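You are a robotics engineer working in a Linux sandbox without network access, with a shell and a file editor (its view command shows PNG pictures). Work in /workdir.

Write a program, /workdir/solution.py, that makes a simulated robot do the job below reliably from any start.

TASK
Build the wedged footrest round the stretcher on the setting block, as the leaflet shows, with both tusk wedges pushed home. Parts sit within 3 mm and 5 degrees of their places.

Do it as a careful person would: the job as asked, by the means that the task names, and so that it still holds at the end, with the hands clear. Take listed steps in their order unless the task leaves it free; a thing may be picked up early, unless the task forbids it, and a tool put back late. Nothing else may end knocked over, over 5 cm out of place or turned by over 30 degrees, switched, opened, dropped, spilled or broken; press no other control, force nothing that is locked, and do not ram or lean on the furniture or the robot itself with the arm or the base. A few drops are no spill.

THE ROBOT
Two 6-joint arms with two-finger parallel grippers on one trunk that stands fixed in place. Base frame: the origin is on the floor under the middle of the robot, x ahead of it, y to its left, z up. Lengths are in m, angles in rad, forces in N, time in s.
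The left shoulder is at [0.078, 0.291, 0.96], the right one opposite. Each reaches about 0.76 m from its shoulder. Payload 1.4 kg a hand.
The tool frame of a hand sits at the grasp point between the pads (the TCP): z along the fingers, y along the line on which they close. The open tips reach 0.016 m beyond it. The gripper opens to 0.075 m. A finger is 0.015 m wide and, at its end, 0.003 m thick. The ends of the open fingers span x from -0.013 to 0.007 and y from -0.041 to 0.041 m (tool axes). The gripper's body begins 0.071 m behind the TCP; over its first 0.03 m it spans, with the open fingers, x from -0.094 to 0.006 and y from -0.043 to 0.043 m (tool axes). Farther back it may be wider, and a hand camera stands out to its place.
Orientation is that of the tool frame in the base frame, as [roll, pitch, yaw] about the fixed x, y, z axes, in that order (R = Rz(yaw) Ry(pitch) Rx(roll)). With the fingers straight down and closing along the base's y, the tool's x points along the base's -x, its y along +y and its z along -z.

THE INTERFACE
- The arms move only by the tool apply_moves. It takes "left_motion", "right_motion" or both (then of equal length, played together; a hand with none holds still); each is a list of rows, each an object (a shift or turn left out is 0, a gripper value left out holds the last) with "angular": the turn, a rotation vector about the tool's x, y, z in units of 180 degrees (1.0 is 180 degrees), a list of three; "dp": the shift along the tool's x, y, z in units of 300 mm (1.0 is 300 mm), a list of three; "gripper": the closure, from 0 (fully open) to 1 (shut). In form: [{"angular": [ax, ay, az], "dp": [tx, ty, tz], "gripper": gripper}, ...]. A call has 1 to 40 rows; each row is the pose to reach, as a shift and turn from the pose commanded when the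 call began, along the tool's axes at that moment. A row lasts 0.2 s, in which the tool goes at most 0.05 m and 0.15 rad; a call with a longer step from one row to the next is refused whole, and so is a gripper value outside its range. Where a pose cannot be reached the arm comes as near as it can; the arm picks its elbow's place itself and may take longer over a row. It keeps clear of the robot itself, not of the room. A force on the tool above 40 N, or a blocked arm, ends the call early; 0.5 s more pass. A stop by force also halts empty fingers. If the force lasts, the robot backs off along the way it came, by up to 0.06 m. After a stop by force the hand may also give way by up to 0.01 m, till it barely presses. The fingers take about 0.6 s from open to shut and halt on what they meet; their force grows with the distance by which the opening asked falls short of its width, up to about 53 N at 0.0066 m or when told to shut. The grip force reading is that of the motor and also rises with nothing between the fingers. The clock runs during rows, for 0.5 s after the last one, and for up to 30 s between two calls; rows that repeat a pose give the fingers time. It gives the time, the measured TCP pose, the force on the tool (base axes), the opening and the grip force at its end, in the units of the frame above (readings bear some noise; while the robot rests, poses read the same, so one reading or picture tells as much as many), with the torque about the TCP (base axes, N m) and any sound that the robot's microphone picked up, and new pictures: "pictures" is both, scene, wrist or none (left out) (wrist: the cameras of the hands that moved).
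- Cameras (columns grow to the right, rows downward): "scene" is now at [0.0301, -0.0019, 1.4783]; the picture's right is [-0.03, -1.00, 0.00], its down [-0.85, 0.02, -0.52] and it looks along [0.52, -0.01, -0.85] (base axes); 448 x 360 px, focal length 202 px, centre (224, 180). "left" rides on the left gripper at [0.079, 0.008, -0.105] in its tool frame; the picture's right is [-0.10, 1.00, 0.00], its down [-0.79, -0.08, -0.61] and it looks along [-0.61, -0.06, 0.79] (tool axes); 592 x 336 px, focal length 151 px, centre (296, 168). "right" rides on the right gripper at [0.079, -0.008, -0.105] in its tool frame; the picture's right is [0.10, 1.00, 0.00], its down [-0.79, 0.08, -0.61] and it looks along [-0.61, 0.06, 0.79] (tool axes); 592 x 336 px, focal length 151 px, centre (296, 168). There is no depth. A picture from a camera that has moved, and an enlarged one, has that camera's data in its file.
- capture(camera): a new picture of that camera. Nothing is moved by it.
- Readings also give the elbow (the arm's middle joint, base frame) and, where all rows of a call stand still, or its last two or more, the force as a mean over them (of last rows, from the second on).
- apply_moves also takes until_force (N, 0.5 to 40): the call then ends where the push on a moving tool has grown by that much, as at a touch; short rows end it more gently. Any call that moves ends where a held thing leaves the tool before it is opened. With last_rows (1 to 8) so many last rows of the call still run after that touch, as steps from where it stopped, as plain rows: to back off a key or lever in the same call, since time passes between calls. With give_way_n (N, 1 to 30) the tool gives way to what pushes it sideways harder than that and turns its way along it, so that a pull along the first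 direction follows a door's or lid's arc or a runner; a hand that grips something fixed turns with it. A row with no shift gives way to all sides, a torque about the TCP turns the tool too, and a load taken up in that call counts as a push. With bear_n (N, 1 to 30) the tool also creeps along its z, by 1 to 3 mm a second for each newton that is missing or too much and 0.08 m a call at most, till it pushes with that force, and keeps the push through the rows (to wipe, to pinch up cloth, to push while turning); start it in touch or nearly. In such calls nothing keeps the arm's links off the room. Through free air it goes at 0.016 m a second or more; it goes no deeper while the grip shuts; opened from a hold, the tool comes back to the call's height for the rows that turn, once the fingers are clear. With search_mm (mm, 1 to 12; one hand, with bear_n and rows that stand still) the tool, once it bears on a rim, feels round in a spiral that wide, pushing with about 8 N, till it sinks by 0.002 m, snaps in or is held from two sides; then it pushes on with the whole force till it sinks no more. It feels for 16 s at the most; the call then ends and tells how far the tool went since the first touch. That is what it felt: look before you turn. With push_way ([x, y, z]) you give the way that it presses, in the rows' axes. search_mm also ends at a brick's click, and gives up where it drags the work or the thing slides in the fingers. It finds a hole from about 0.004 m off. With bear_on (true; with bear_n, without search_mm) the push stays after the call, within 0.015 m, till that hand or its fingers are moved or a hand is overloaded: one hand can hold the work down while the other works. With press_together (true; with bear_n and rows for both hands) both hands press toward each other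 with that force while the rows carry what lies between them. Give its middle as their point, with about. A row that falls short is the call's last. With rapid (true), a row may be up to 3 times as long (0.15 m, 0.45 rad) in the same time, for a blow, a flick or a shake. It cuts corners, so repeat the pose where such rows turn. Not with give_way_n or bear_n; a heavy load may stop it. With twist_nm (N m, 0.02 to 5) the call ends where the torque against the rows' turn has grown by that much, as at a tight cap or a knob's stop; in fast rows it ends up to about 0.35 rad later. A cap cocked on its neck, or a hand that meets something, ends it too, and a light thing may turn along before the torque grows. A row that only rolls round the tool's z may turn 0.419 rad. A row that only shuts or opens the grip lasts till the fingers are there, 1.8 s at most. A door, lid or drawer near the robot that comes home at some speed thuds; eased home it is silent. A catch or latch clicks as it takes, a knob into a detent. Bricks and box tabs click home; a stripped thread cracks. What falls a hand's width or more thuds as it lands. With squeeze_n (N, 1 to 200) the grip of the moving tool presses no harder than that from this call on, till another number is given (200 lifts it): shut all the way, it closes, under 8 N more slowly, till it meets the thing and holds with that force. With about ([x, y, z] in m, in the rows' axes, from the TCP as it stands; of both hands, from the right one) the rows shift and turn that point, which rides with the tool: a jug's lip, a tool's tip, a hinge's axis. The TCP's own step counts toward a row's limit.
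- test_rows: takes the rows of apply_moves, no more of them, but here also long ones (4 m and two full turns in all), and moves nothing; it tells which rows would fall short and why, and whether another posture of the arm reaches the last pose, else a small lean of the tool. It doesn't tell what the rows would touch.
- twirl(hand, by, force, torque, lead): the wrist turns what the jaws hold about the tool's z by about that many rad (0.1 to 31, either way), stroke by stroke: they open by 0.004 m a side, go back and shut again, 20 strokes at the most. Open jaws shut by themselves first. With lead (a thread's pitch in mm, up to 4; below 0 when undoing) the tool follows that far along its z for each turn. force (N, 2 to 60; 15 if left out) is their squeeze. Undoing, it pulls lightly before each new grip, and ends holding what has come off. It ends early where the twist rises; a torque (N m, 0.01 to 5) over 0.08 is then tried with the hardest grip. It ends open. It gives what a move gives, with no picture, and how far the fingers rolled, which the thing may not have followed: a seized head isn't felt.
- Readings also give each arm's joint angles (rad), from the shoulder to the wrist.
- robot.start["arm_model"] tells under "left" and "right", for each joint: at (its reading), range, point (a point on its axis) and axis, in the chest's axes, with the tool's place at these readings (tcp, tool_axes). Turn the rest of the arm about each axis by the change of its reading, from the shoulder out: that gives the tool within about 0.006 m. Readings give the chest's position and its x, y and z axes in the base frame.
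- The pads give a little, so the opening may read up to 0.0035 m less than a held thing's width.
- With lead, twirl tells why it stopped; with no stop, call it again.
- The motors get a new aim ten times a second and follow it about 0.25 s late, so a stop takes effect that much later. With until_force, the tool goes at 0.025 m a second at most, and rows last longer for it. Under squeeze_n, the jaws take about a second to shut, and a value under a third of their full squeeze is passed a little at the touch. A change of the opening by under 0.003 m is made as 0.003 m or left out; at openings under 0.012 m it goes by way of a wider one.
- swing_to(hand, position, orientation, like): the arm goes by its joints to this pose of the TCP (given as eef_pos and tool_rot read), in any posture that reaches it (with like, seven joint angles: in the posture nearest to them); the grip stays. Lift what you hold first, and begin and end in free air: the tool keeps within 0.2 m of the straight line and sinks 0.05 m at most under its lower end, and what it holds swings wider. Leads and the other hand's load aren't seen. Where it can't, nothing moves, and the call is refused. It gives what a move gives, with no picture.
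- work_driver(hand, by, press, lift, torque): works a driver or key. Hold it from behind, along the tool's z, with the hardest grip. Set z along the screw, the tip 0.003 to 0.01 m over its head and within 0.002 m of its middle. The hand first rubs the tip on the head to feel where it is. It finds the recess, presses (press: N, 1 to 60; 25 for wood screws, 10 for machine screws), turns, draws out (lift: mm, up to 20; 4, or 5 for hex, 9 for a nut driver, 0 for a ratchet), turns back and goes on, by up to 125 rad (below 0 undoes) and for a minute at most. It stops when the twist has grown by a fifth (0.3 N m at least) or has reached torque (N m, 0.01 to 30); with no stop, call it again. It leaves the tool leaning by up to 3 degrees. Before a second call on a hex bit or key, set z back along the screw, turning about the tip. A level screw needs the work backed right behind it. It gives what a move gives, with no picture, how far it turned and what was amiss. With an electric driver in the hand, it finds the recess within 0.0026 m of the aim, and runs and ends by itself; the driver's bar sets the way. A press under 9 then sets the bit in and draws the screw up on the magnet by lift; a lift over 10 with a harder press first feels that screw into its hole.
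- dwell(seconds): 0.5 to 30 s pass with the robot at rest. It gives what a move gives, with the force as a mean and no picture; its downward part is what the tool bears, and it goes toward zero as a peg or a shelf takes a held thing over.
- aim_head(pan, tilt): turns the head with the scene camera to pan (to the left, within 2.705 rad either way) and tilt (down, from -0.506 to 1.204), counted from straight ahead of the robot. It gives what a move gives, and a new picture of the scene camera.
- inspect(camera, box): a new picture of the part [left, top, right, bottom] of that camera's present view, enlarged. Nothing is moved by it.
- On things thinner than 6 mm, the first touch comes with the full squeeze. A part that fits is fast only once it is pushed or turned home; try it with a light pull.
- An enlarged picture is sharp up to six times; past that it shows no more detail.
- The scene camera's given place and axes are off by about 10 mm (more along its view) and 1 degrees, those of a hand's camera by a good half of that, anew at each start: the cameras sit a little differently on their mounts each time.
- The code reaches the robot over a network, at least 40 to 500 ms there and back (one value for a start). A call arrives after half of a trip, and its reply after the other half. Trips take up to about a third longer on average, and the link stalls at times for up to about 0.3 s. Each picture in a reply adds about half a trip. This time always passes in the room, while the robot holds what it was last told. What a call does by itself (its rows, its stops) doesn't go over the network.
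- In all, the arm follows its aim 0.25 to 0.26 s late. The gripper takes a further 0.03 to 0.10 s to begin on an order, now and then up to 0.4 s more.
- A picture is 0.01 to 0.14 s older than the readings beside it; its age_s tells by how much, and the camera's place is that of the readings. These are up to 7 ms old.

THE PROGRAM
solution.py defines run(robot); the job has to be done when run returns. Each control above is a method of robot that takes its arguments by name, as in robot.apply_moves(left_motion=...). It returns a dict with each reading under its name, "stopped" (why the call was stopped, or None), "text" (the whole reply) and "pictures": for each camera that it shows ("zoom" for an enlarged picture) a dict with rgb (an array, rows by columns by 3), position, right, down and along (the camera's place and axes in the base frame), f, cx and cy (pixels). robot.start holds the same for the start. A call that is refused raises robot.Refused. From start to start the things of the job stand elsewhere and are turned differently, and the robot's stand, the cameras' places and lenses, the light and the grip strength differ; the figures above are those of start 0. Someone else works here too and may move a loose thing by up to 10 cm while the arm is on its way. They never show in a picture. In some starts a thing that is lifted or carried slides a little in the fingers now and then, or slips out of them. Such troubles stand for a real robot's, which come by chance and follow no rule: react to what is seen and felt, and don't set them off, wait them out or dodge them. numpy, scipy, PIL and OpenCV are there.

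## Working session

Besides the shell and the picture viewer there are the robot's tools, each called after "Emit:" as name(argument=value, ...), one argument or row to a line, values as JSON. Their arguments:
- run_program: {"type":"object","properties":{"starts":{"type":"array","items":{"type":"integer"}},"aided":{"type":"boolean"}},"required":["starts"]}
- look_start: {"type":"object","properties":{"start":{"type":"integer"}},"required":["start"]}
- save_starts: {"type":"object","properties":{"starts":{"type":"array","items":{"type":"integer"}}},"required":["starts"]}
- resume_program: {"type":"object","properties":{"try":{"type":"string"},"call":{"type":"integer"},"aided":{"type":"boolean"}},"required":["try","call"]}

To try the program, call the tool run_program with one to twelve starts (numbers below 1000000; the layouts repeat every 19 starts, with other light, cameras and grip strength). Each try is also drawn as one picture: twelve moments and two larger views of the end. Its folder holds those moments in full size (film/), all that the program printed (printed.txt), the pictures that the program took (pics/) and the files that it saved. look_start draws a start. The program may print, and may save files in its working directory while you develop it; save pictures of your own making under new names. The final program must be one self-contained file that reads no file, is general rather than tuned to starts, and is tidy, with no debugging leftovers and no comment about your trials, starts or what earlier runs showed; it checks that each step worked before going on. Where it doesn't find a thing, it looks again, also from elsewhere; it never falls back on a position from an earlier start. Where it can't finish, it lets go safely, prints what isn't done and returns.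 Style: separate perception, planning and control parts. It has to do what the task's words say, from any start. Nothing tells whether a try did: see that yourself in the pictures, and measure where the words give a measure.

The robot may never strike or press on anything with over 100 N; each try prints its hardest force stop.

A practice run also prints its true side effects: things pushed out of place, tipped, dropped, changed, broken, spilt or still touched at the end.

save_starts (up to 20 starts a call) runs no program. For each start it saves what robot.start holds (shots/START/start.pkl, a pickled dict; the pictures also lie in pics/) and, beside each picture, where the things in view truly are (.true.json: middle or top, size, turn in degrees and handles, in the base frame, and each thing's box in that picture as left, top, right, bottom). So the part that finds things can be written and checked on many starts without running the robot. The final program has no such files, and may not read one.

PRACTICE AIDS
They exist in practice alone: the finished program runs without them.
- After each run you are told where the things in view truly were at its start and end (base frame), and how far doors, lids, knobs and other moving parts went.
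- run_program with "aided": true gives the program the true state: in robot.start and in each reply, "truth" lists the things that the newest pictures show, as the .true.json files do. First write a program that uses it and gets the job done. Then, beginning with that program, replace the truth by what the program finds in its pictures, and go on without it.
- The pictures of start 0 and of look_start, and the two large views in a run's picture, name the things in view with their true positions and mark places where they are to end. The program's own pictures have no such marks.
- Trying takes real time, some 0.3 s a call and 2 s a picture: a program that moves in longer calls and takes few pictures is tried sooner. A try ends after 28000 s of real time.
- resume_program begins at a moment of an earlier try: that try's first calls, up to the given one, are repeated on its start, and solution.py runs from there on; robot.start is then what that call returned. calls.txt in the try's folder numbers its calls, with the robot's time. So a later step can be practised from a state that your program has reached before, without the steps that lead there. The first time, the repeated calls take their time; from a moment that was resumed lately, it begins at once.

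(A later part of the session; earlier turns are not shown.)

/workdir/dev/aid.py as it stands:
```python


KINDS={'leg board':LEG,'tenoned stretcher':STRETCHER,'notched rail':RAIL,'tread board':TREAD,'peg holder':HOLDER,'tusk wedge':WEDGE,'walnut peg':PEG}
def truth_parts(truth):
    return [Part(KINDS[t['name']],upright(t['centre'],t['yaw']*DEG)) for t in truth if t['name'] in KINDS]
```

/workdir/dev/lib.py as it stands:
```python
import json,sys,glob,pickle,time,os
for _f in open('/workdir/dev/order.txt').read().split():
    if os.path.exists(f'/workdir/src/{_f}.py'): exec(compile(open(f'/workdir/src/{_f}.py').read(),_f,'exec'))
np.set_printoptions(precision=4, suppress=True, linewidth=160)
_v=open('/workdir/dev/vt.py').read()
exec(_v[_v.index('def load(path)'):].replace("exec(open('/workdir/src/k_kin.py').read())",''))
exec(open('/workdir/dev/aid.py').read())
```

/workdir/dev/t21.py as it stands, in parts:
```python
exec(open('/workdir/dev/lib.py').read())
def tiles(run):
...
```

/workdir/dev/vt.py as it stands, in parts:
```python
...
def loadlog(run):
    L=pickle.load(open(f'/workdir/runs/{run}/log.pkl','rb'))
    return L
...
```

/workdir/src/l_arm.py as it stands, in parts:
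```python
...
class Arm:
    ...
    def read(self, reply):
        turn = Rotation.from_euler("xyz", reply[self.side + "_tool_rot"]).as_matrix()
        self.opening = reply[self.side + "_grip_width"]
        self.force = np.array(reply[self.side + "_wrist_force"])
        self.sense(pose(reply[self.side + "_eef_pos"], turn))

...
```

```bash
cd /workdir; awk '/FITTED wedge -1/{f=1} /FITTED rail 0 1/{f=0} f' runs/016_start38/dbg.txt | sed -E 's/(peg|wed|tre):[0-9.]+\/[0-9]+ //g' | cut -c1-150 | head -90; python3 - <<'E'
exec(open('/workdir/dev/lib.py').read())
L=loadlog('016_start38'); print(L[170]['r'].keys()); print(L[170]['r']['text'][:900])
import collections
for r in('011_start0','016_start38','016_start39'):
  for i,l in enumerate(loadlog(r)):
    t=l['r'].get('text','')
    for w in('click','thud','sound','microphone','heard'):
        if w in t: print(r,i,t[max(0,t.index(w)-60):t.index(w)+80].replace('\n',' ')); break
E
```

```text
[234] FITTED wedge -1 0 [ 0.2  0.1 -2.8] 1.6 471s
[234] plan rail [ 510. -438.  756.] ('right', array([26., -0.,  7.]), 'tilt', 50, 'yaw', -32, 90, 'lean', 6, 1) (0.3s)
[237] look r hand[ 0.7 -0.4 -0.   0.  -0.1 -0. ] rai:0.94/79 rai:0.99/115 |   (0.8s)
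[238]   move r err[ 0.1  0.2  1.8  0.  -0.  -0.1] lag[-0.  -0.1 -1.1 -0.   0.   0. ]
[239] look r hand[-0.4 -0.1 -0.3  0.   0.   0. ] rai:0.96/121 rai:1.00/122 |   (0.8s)
[240]   move r err[-1.8 -1.1 -0.5  0.1  0.3 -0. ] lag[ 1.1  0.5 -0.8 -0.1 -0.2  0. ]
[241]   move r err[-1.2  0.  -1.   0.1  0.3  0.1] lag[ 1.8  0.5 -0.2 -0.2 -0.3  0. ]
[242]   move r err[ 0.3  0.3 -0.5 -0.1 -0.1  0.1] lag[ 1.6  0.4  0.1 -0.1 -0.3 -0. ]
[243] opening 0 [0.011]
[244]   move r err[-2.   0.2 -2.3  0.1  0.3 -0. ] lag[ 1.2 -0.1  1.4 -0.1 -0.2  0. ]
[245]   move r err[-0.1 -0.3 -1.4 -0.1 -0.1 -0.2] lag[ 1.3  0.1  2.3 -0.  -0.2  0.1]
[246] look r hand[ 0.   0.3  0.2  0.  -0.   0. ] rai:0.77/120 rai:0.94/69 | rai[-1.8 -0.  -4.4 -0.3 -0.4 -0.2]  (1.2s)
[248] look r hand[-0.9 -0.9 -1.4 -0.   0.1 -0. ] str:0.75/4 leg:0.80/27 rai:0.85/116 leg:0.94/244 | rai[-2.   0.2 -3.6 -0.7 -1.5  0.1]  (1.1s)
[249]   move r err[ 0.5 -1.6  1.   0.2  0.  -0.1] lag[-0.3  0.9 -0.6 -0.1 -0.   0.1]
[249] >> sink right  32 
[250]   move r err[ 0.4  1.4  3.   0.1 -0.3  0.2] lag[-0.6  0.1 -2.4 -0.2  0.2 -0. ]
[251]   move r err[ 0.2  0.3  0.8 -0.2 -0.1 -0.2] lag[-0.7 -0.1 -2.9 -0.1  0.3  0. ]
[253] look r hand[-1.7  0.3 -1.6 -0.1  0.1  0.1] str:0.99/160 leg:0.97/184 rai:0.81/256 leg:0.89/378 | rai[ 3.   0.2  3.1  0.2  2.1 -0.3]  (2.4s)
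[254]   move r err[ 0.7 -0.5  1.2  0.3 -0.3  0.2] lag[-1.1  0.2 -3.6 -0.3  0.5 -0.1]
[255]   move r err[-1.3 -0.5 -5.  -0.2  0.4 -0. ] lag[-0.4  0.4 -0.6 -0.1  0.2 -0. ]
[256]   move r err[-1.7  0.  -4.2 -0.1  0.5 -0.1] lag[ 0.6  0.4  1.9 -0.  -0.1 -0. ]
[257]   move r err[-0.6  0.8 -1.7 -0.2  0.4  0. ] lag[ 1.  -0.   2.9  0.1 -0.3 -0. ]
[258]   move r err[ 1.4 -0.3  3.1 -0.1 -0.1  0. ] lag[ 0.2  0.1  1.1  0.2 -0.2 -0. ]
[259]   move r err[ 2.8  0.8  9.7  0.5 -1.5 -0.2] lag[-0.6 -0.1  1.1  0.   0.2  0. ]
[260]   move r err[ 2.7  1.1 12.2  0.7 -1.4  0. ] lag[-1.5 -0.4  1.1 -0.2  0.6  0. ]
[261]   move r err[-2.1 -0.3  3.7 -0.1  0.5  0.2] lag[-0.2 -0.3 -1.2 -0.1  0.4 -0.1]
[262]   move r err[-0.4 -1.6 -4.4 -0.1  0.5 -0.1] lag[-0.   0.7  1.5 -0.1  0.1 -0.1]
[263]   move r err[-1.6 -0.1  0.  -0.2  0.3  0. ] lag[ 1.   0.8  1.4  0.1 -0.1 -0.1]
[264]   move r err[ 0.2  0.7 -1.3  0.   0.1 -0.1] lag[ 0.8  0.4  2.2  0.  -0.2 -0. ]
[265]   move r err[ 2.1  2.3  9.5  0.7 -1.   0.4] lag[ 0.2 -0.3  2.2 -0.2  0.1 -0.1]
[266]   move r err[ 2.3  2.8 12.2  1.1 -1.2  0.3] lag[-0.5 -1.2  2.2 -0.5  0.4 -0.2]
[267]   move r err[-1.4 -2.6  2.2 -0.6  0.6 -0.5] lag[ 0.4  0.4  0.9 -0.1  0.1  0.1]
[268]   move r err[-0.3  0.5 -0.1 -0.1  0.3  0. ] lag[ 0.5  0.1  1.  -0.1 -0.1  0.1]
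[270] look r hand[-0.4  0.3 -0.4  0.   0.   0.2] str:1.00/161 leg:0.99/191 rai:0.87/258 leg:0.94/372 |   (1.1s)
[271]   move r err[-0.   0.8 -0.2  0.   0.   0. ] lag[ 0.6 -0.4  1.1 -0.1 -0.1  0. ]
[272]   move r err[-0.8 -0.3 -0.  -0.   0.  -0.1] lag[ 0.8 -0.3  1.1 -0.1 -0.1  0.1]
[272] >> sink right  16 
[273]   move r err[-0.3 -1.5  0.9 -0.4 -0.1 -0.1] lag[ 1.   0.6  0.5  0.2 -0.1  0.1]
[274]   move r err[ 0.5 -0.4 -2.1  0.2  0.1 -0.1] lag[ 0.7  0.9  1.8  0.  -0.1  0.2]
[276] look r hand[ 0.6 -0.3  0.  -0.2 -0.  -0. ] str:1.00/178 leg:0.99/167 rai:0.89/246 leg:0.99/312 |   (1.1s)
[277]   move r err[ 1.  -0.6  2.5 -0.2 -0.2  0. ] lag[ 0.1  1.2  0.3  0.1 -0.   0.2]
[278]   move r err[-0.4 -0.7 -1.3 -0.1 -0.1  0.1] lag[0.3 1.7 1.  0.2 0.1 0.1]
[279]   move r err[ 0.7 -0.5  0.5 -0.3  0.1 -0.1] lag[-0.1  2.   0.7  0.3  0.   0.2]
[280]   move r err[-0.   0.2  2.   0.   0.1 -0. ] lag[-0.1  1.9 -0.5  0.3 -0.   0.2]
[281]   move r err[ 4.   0.7  9.9  0.4 -1.  -0.2] lag[-1.3  1.7 -0.5  0.2  0.3  0.2]
[282]   move r err[ 4.1  0.8 12.7  0.9 -1.5 -0. ] lag[-2.5  1.4 -0.5 -0.1  0.7  0.3]
[283]   move r err[-1.4 -0.9 -0.6 -0.2  0.7 -0. ] lag[-1.7  2.  -0.1 -0.   0.3  0.3]
[284]   move r err[-2.4  0.1  1.7 -0.1  0.3  0.1] lag[-0.2  1.9 -1.1  0.1  0.1  0.2]
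[285]   move r err[-0.5  1.   0.1  0.   0.2  0. ] lag[ 0.1  1.3 -1.2  0.1 -0.   0.2]
[286]   move r err[ 0.1  2.  -0.8  0.4 -0.2  0.3] lag[-0.   0.2 -0.7 -0.2  0.1 -0. ]
[287]   move r err[ 0.8 -0.8  2.1 -0.1 -0.2 -0.2] lag[-0.5  0.6 -1.9 -0.1  0.2  0.1]
[288]   move r err[-0.8  1.2 -1.   0.   0.1 -0. ] lag[ 0.  -0.1 -1.4 -0.1  0.1  0.1]
[289]   move r err[ 0.2  0.3 -1.3  0.1  0.1  0.1] lag[-0.1 -0.3 -0.6 -0.2  0.1  0. ]
[290]   move r err[ 0.4  1.3  9.   0.7 -0.7  0.2] lag[-0.2 -0.7 -0.6 -0.4  0.3 -0. ]
[291]   move r err[-1.   2.  10.8  0.9 -0.   0.3] lag[ 0.1 -1.3 -0.6 -0.7  0.3 -0.1]
[292]   move r err[ 0.7 -0.2  2.2 -0.6  0.1 -0. ] lag[-0.3 -1.2 -1.9 -0.4  0.2 -0.1]
[294] look r hand[-0.7 -0.1  0.  -0.2  0.   0.2] str:0.98/170 leg:0.97/169 rai:0.90/250 leg:0.97/329 |   (1.1s)
[295]   move r err[-0.5 -0.2 -0.2  0.   0.2  0. ] lag[-0.  -1.1 -1.8 -0.4  0.1 -0.1]
[296]   move r err[ 3.3  1.1  9.6  0.6 -1.2  0.1] lag[-1.  -1.4 -1.8 -0.5  0.5 -0.1]
[297]   move r err[ 3.3 -0.3 12.8  0.7 -1.4  0.4] lag[-2.  -1.3 -1.8 -0.7  0.9 -0.3]
[298]   move r err[-2.2 -0.3  1.6 -0.4  0.6 -0.2] lag[-0.7 -1.1 -2.7 -0.5  0.5 -0.1]
[299]   move r err[-0.4  0.5 -0.9  0.1  0.2  0.3] lag[-0.4 -1.4 -2.2 -0.5  0.4 -0.3]
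[300]   move r err[-0.2 -0.6 -1.4 -0.1  0.1  0. ] lag[-0.3 -1.  -1.3 -0.5  0.3 -0.3]
[301]   move r err[-0.5 -0.9 -1.  -0.2  0.2 -0.2] lag[-0.  -0.5 -0.7 -0.4  0.2 -0.2]
[302]   move r err[-0.6 -0.5 -1.3 -0.4  0.1 -0.3] lag[ 0.3 -0.2  0.1 -0.1  0.2 -0. ]
[303]   move r err[-0.2 -0.4  0.3 -0.2  0.3 -0.1] lag[ 0.4  0.1 -0.1 -0.   0.   0.1]
[304]   move r err[-1.  -0.1  7.4  0.5 -0.1  0.1] lag[ 0.7  0.1 -0.1 -0.1  0.   0. ]
[305]   move r err[-0.8  1.3 10.7  0.7  0.1  0.2] lag[ 1.  -0.3 -0.1 -0.4 -0.  -0. ]
[306]   move r err[ 2.7 -0.3  6.5 -0.1 -0.6  0.1] lag[-0.7 -0.1 -4.  -0.3  0.4 -0.1]
[307]   move r err[-0.6  0.8 -3.1  0.1  0.1  0. ] lag[-0.3 -0.6 -2.1 -0.4  0.3 -0.1]
[308]   move r err[-0.7 -0.3 -1.6 -0.2  0.1  0.1] lag[ 0.1 -0.4 -1.2 -0.2  0.2 -0.2]
[309]   move r err[-0.7 -0.2 -1.3 -0.3  0.3 -0.2] lag[ 0.5 -0.2 -0.4 -0.1  0.1 -0.1]
[310]   move r err[-0.7  0.1 -0.9  0.1 -0.1  0. ] lag[ 0.9 -0.3  0.2 -0.1  0.1 -0.1]
[312] look r hand[ 0.7 -0.2 -0.2  0.  -0.1 -0.2] str:0.98/177 leg:0.98/163 rai:0.95/241 leg:0.94/314 | rai[ 0.7 -0.4  3.5  0.9 -0.6  0. ]  (1.6s)
[313]   move r err[ 1.6  3.   4.4  0.2 -0.6  0.3] lag[-0.1 -2.1 -2.5 -0.2  0.5 -0.3]
[314]   move r err[ 0.1 -0.6 -2.1 -0.1  0.4 -0.1] lag[-0.1 -1.7 -1.2 -0.2  0.3 -0.2]
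[315]   move r err[ 1.7 -0.   6.7  0.3 -0.6 -0.1] lag[-0.6 -1.7 -1.2 -0.3  0.4 -0.2]
[316]   move r err[ 2.7 -0.4 10.5  0.8 -1.   0.1] lag[-1.5 -1.6 -1.2 -0.5  0.7 -0.2]
[317]   move r err[-2.   0.4 -1.8 -0.1  0.6 -0.1] lag[-0.3 -1.8 -0.2 -0.4  0.3 -0.2]
[318]   move r err[-0.5 -0.8 -1.3 -0.1  0.4 -0.1] lag[ 0.  -1.4  0.6 -0.4  0.1 -0.1]
[319]   move r err[-0.2  0.   2.8 -0.   0.   0. ] lag[ 0.2 -1.4 -1.1 -0.4  0.1 -0.2]
[320]   move r err[-0.2 -1.  -2.2 -0.2  0.1 -0.1] lag[ 0.3 -0.7  0.2 -0.3  0.  -0.1]
[321]   move r err[-0.4 -0.5 -1.7 -0.4  0.3 -0.1] lag[ 0.5 -0.4  1.2 -0.  -0.2 -0.1]
[322]   move r err[ 0.4  0.4  1.7  0.1 -0.4  0. ] lag[ 0.4 -0.6  1.2 -0.1 -0.1 -0.1]
[323]   move r err[-0.5  1.3 11.7  0.4 -0.4 -0.1] lag[ 0.6 -0.9  1.2 -0.2  0.  -0.1]
[324]   move r err[-0.5 -0.1 -0.3 -0.1 -0.2 -0.1] lag[0. 0. 0. 0. 0. 0.]
[325] opening 0.019200000000000002 [0.0192]
[326]   move r err[ 0.5  0.4  3.4  0.3 -0.5  0. ] lag[-0.3 -0.3 -2.1 -0.2  0.3 -0. ]
[327]   move r err[-2.5  0.4 -1.5 -0.2  0.5  0. ] lag[ 1.2 -0.5 -1.2 -0.1 -0.  -0. ]
[329] look r hand[-0.2  0.   1.   0.2 -0.  -0.1] str:0.99/195 leg:0.98/279 rai:1.00/255 leg:0.97/543 |   (1.4s)
dict_keys(['stopped', 'text', 'clock', 'left_eef_pos', 'left_tool_rot', 'left_wrist_force', 'left_wrist_torque', 'left_grip_width', 'left_grasp_force', 'left_joint angles', 'left_elbow', 'right_eef_pos', 'right_tool_rot', 'right_wrist_force', 'right_wrist_torque', 'right_grip_width', 'right_grasp_force', 'right_joint angles', 'right_elbow', "right joints allow a turn about the tool's z of", 'chest position', 'chest axes', 'head pan, tilt', 'truth', 'pictures'])
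clock: 264.6
left_eef_pos: [0.1448, 0.5658, 0.9962]
left_tool_rot: [-3.136, -0.003, -2.07]
left_wrist_force: [-0.1, 0.4, -0.4]
left_wrist_torque: [0.0, -0.01, 0.0]
left_grip_width: 0.0276
left_grasp_force: 0.2
left_joint angles: [-1.239, 0.197, 0.0, 1.545, 1.405, 1.566, -0.168]
left_elbow: [0.083, 0.3678, 1.2189]
right_eef_pos: [0.5473, -0.1181, 0.8546]
right_tool_rot: [-3.14, 0.565, -3.082]
right_wrist_force: [1.2, 1.4, 9.3]
right_wrist_torque: [0.02, 0.0, 0.03]
right_grip_width: 0.0
right_grasp_force: 40.4
right_joint angles: [0.389, 0.714, 0.0, 1.41, 0.478, 1.747, 0.283]
right_elbow: [0.238, -0.227, 1.1599]
right joints allow a turn about the tool's z of: [1.745, -2.443]
chest position: [-0.0, -0.0001, 0.9599]
chest axes: [[1.0, 0.0, 0.0001], [0.0, 1.0, 0.0], [-0.0001, 0.0, 1.0]]
head pan, tilt: [0.0, 1.052]
```

```bash
cd /workdir; ls; wc -l src/*; cat dev/order.txt; cat src/a_math.py src/b_shape.py src/c_parts.py
```

```text
dev
mont.py
pics
runs
shots
solution.py
src
start0
v
    97 src/a_math.py
    90 src/b_shape.py
    23 src/c_hand.py
    98 src/c_parts.py
    37 src/c_parts0.py
   306 src/d_fit.py
   149 src/e_survey.py
    89 src/k_kin.py
   231 src/l_arm.py
   194 src/m_eyes.py
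   284 src/p_plan.py
   277 src/r_skill.py
   126 src/s_job.py
  2001 total
a_math b_shape c_parts c_hand d_fit e_survey k_kin l_arm m_eyes p_plan r_skill s_job
"""Builds the wedged footrest round the stretcher on the setting block.

The file has four parts: geometry, perception (shapes fitted to picture edges), control (the
soft arms) and planning (grasps, ways and the steps of the leaflet).
"""
import functools
import itertools

import cv2
import numpy as np
from scipy.spatial import ConvexHull
from scipy.spatial.transform import Rotation

# ======================================================================================
# Geometry
# ======================================================================================

MM = 1e-3
DEG = np.pi / 180
X, Y, Z = np.eye(3)


def rotation(vector):
    return cv2.Rodrigues(np.asarray(vector, float))[0]


def rotation_vector(matrix):
    skew = np.array([matrix[2, 1] - matrix[1, 2], matrix[0, 2] - matrix[2, 0], matrix[1, 0] - matrix[0, 1]]) / 2
    sine, cosine = np.linalg.norm(skew), (np.trace(matrix) - 1) / 2
    if cosine > -0.9:
        return skew * (np.arctan2(sine, cosine) / sine if sine > 1e-12 else 1.0)
    return cv2.Rodrigues(np.array(matrix))[0].ravel()


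def pose(position=(0, 0, 0), turn=np.eye(3)):
    result = np.eye(4)
    result[:3, :3], result[:3, 3] = turn, position
    return result


def inverse(frame):
    return pose(-frame[:3, :3].T @ frame[:3, 3], frame[:3, :3].T)


def apply(frame, points):
    """The points as seen from outside the frame, or from outside each of an array of frames."""
    if frame.ndim == 2:
        return np.asarray(points, float) @ frame[:3, :3].T + frame[:3, 3]
    return points @ np.swapaxes(frame[..., :3, :3], -1, -2) + frame[..., None, :3, 3]


def shifted(frame, shift):
    return pose(frame[:3, 3] + shift, frame[:3, :3])


def stepped(frame, step):
    """The frame shifted by step[:3] and turned about its own origin by step[3:], in outer axes."""
    return pose(frame[:3, 3] + step[:3], rotation(step[3:]) @ frame[:3, :3])


def difference(frame, start):
    """The step that leads from start to frame."""
    return np.r_[frame[:3, 3] - start[:3, 3], rotation_vector(frame[:3, :3] @ start[:3, :3].T)]


def turned_about(frame, point, vector):
    turn = rotation(vector)
    return pose(point + turn @ (frame[:3, 3] - point), turn @ frame[:3, :3])


def between(start, end, count):
    """Poses on the straight way from start to end, the start left out."""
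    step = difference(end, start)
    return [stepped(start, step * share) for share in np.arange(1, count + 1) / count]


def upright(position, yaw):
    return pose(position, rotation(yaw * Z))


def unit(vector):
    vector = np.asarray(vector, float)
    return vector / np.maximum(np.linalg.norm(vector, axis=-1, keepdims=True), 1e-12)


def squared(matrix):
    """The rotation nearest to a matrix of rounded numbers."""
    left, _, right = np.linalg.svd(matrix)
    return left @ right


def yaw_of(frame):
    return np.arctan2(frame[1, 0], frame[0, 0])


def wrapped(angle, period=2 * np.pi):
    return (angle + period / 2) % period - period / 2


# ======================================================================================
# Perception: the shapes of things
# ======================================================================================

CREASE, OUTLINE_ONLY, RIM = 0, 1, 2


class Shape:
    """Points along a thing's edges with the two faces that meet there, and convex solids that fill it.

    Measures are given in mm and kept in m.
    """

    SPACING = 0.7 * MM

    def __init__(self, grain=8):
        self.samples = np.zeros((0, 13))
        self.solids = []
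        self.skin = np.zeros((0, 3))
        self.grain = grain * MM

    def add_edge(self, start, end, normal, other_normal, kind=CREASE):
        start, end = np.asarray(start, float) * MM, np.asarray(end, float) * MM
        count = max(1, round(np.linalg.norm(end - start) / self.SPACING))
        points = start + np.outer((np.arange(count) + 0.5) / count, end - start)
        common = np.r_[unit(end - start), unit(normal), unit(other_normal), kind]
        self.samples = np.vstack([self.samples, np.hstack([points, np.tile(common, (count, 1))])])

    def add_solid(self, corners):
        corners = np.asarray(corners, float) * MM
        hull = ConvexHull(corners)
        self.solids.append(np.unique(hull.equations.round(7), axis=0))
        points = [corners[hull.vertices]]
        for triangle in corners[hull.simplices]:
            count = int(2 * np.ptp(triangle, axis=0).max() / self.grain) + 1
            shares = np.array([(a, b, count - a - b) for a in range(count + 1) for b in range(count + 1 - a)])
            points.append(shares @ triangle / count)
        points = np.vstack(points)
        spaced = np.unique(np.round(points / self.grain), axis=0, return_index=True)[1]
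        self.skin = np.vstack([self.skin, points[np.union1d(spaced, np.arange(len(hull.vertices)))]])
        self.low, self.high = self.skin.min(axis=0), self.skin.max(axis=0)
        return self

    def add_box(self, xs, ys, zs):
        return self.add_solid(list(itertools.product(xs, ys, zs)))

    def add_plate(self, outline, axes, half, hole=False, faces=(1, -1)):
        """The edges of a counter-clockwise outline in axes[0] and axes[1], drawn out along axes[2]."""
        first, second, across = axes
        points = np.array(outline) @ [first, second]
        ends = np.roll(points, -1, axis=0)
        walls = unit(np.cross(ends - points, np.cross(first, second))) * (-1 if hole else 1)
        for index, (start, end, wall) in enumerate(zip(points, ends, walls)):
            for side in faces:
                lift = side * half * across
                self.add_edge(start + lift, end + lift, side * across, wall, RIM if hole else CREASE)
            before = walls[index - 1]
            if not hole and before @ wall < 0.9 and before @ (end - start) < 0:
                self.add_edge(start - half * across, start + half * across, before, wall)

    def add_convex(self, corners, smooth=0.9):
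        """A convex piece; where its faces meet at a flat angle the edge shows only as an outline."""
        corners = np.asarray(corners, float)
        hull = ConvexHull(corners)
        for face, (triangle, neighbours) in enumerate(zip(hull.simplices, hull.neighbors)):
            for corner, neighbour in enumerate(neighbours):
                normal, other = hull.equations[face, :3], hull.equations[neighbour, :3]
                if neighbour > face and normal @ other < 0.99999:
                    start, end = corners[np.delete(triangle, corner)]
                    self.add_edge(start, end, normal, other, OUTLINE_ONLY if normal @ other > smooth else CREASE)
        return self.add_solid(corners)

    def box_corners(self):
        return np.array(list(itertools.product(*zip(self.low, self.high))))


def circle(centre, radius, count=24):
    angles = np.arange(count) * 2 * np.pi / count
    return np.array(centre) + radius * np.c_[np.cos(angles), np.sin(angles)]


def rectangle(xs, ys):
    return [(min(xs), min(ys)), (max(xs), min(ys)), (max(xs), max(ys)), (min(xs), max(ys))]


def mirrored(half):
    """A whole outline from its right half, given from the bottom upward."""
    return half + [(-u, v) for u, v in reversed(half) if u != 0]


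TABLE = 0.74


class Kind:
    """A sort of part: its shape, the turns after which it looks the same, and how the fingers take it.

    They close along the axis across, on the given width, from a gap to either side, with their pads
    at one of the holds. It goes into its seat from above and is let go a drop over it. On the way down it
    must find an opening at each of the heights called gates.
    """

    def __init__(self, name, shape, weight, across, width, holds=(), gates=(0,), drop=0, turns=2, flips=False, gap=7):
        self.name, self.shape, self.weight, self.across, self.turns = name, shape, weight, across, turns
        self.width, self.holds, self.gates, self.gap = width * MM, np.array(holds) * MM, np.array(gates) * MM, gap * MM
        self.drop, self.opening, self.lies_at = drop * MM, self.width + 2 * self.gap, TABLE - shape.low[2]
        self.symmetries = np.array([pose(turn=rotation(2 * np.pi * step / turns * Z) @ rotation(flip * np.pi * X))
                                    for flip in range(1 + flips) for step in range(turns)])


def leg_shape():
    shape = Shape()
    radius = (42.5 ** 2 + 25.6 ** 2) / (2 * 25.6)
    arch = [(radius * np.sin(angle), -34.3 - radius + radius * np.cos(angle))
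            for angle in np.linspace(0, np.arcsin(42.5 / radius), 9)]
    notch = [(59.5, 60), (58.8, 59.2), (58.8, 44), (45.9, 44), (45.9, 59.2), (45.2, 60)]
    shape.add_plate(mirrored(arch + [(68, -60), (68, 60)] + notch), (Y, Z, X), 10)
    shape.add_plate(rectangle((-21.2, 21.2), (-10.6, 9.2)), (Y, Z, X), 10, hole=True)
    for side in (1, -1):
        shape.add_plate(circle((0, side * 35), 5.6), (X, Y, Z), 60, hole=True, faces=(1,))
        for ys, zs in (((43, 68), (-60, 44)), ((59.2, 68), (44, 60)), ((21.5, 44), (-38, 44))):
            shape.add_box((-10, 10), side * np.array(ys), zs)
    return shape.add_box((-10, 10), (-45.5, 45.5), (9.5, 60)).add_box((-10, 10), (-39, 39), (-33, -11.5))


def stretcher_shape():
    shape = Shape()
    tenon = [(90, -28), (90, -20), (141, -20), (142, -19), (142, 19), (141, 20), (90, 20), (90, 28)]
    shape.add_plate(mirrored(tenon), (X, Y, Z), 9)
    for side in (1, -1):
        shape.add_plate(rectangle((side * 108.8, side * 123.5), (-6.8, 6.8)), (X, Y, Z), 9, hole=True, faces=(1,))
    shape.add_box((-90, 90), (-28, 28), (-9, 9)).add_box((-142, 142), (-19.5, 19.5), (-9, 9))
    return shape


def rail_shape():
    shape = Shape()
    notch = [(88.4, -16), (89.4, -15), (89.4, 0), (110.8, 0), (110.8, -15), (111.8, -16)]
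    shape.add_plate(mirrored(notch + [(130, -16), (130, 16)]), (X, Z, Y), 6)
    for xs, zs in (((-130, 130), (0, 16)), ((-88, 88), (-16, 0)), ((112, 130), (-16, 0)), ((-130, -112), (-16, 0))):
        shape.add_box(xs, (-6, 6), zs)
    return shape


def board_shape(length, width, holes=()):
    shape = Shape()
    shape.add_plate(rectangle((-length / 2, length / 2), (-width / 2, width / 2)), (X, Y, Z), 9)
    for hole in holes:
        shape.add_plate(circle((hole, 0), 5.4), (X, Y, Z), 9, hole=True)
    return shape.add_box((-length / 2, length / 2), (-width / 2, width / 2), (-9, 9))


def wedge_shape():
    """Its straight face, which belongs against the leg, looks along -x."""
    return Shape(grain=5).add_convex([(x, y, z) for x, z in ((-8, 32), (8, 32), (-8, -32), (1, -32)) for y in (-6, 6)])


def peg_shape():
    rings = ((3.8, -20), (4.9, -18.9), (4.9, 18.9), (3.8, 20))
    return Shape(grain=5).add_convex([(x, y, z) for radius, z in rings for x, y in circle((0, 0), radius, 16)], 0.6)


STRETCHER = Kind("stretcher", stretcher_shape(), 1.2, Y, 56, [(0, 0, 6)])
STRETCHER.lies_at += 50 * MM
LEG = Kind("leg", leg_shape(), 1.4, X, 20, [(0, y, 38) for y in (0, -12, 12, -24, 24)])
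RAIL = Kind("rail", rail_shape(), 0.45, Y, 12, [(x, 0, 2) for x in (0, -20, 20, -40, 40, -60, 60, -78, 78, -118, 118)], gates=(32, 16))
TREAD = Kind("tread", board_shape(280, 58, (-100, 100)), 1.4, Y, 58, [(x, 0, 3) for x in (0, -20, 20, -40, 40, -60, 60)],
             gates=(18,), flips=True, gap=5)
HOLDER = Kind("peg holder", board_shape(271, 48), 1.3, Y, 48, [(x, 0, 3) for x in (0, -44, 44, -88, 88)])
WEDGE = Kind("wedge", wedge_shape(), 0.06, Y, 12, [(x, 0, 24) for x in (0, 2, 4)], gates=(33,), drop=17, turns=1, gap=6)
PEG = Kind("peg", peg_shape(), 0.02, Y, 10, [(0, 0, 14)], gates=(22,), turns=24, flips=True, gap=6)
BLOCK = Shape().add_box((-46, 46), (-36, 36), (-59, -4))

PEGS_IN_HOLDER = [pose((x * MM, 0, 17 * MM)) for x in (-66, -22, 22, 66)]
WEDGES_IN_HOLDER = [pose((x * MM, 0, 28 * MM)) for x in (-108.7, 114.3)]


def place_of(kind, end=0, side=0):
    """Where a part belongs, in the stretcher's axes: at which end, and to which side."""
    along, across, up = {LEG: (100, 0, 1), WEDGE: (118, 0, 8), RAIL: (0, 52.5, 45),
                         PEG: (100, 35, 59), TREAD: (0, 35, 70)}[kind]
    return upright(np.array([end * along, side * across, up]) * MM, np.pi if end < 0 else 0)


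SIGNS = (1, -1)
SEATS = [*((LEG, end, 0) for end in SIGNS), *((WEDGE, end, 0) for end in SIGNS), *((RAIL, 0, side) for side in SIGNS),
         *((PEG, end, side) for side in SIGNS for end in SIGNS), *((TREAD, 0, side) for side in SIGNS)]
```

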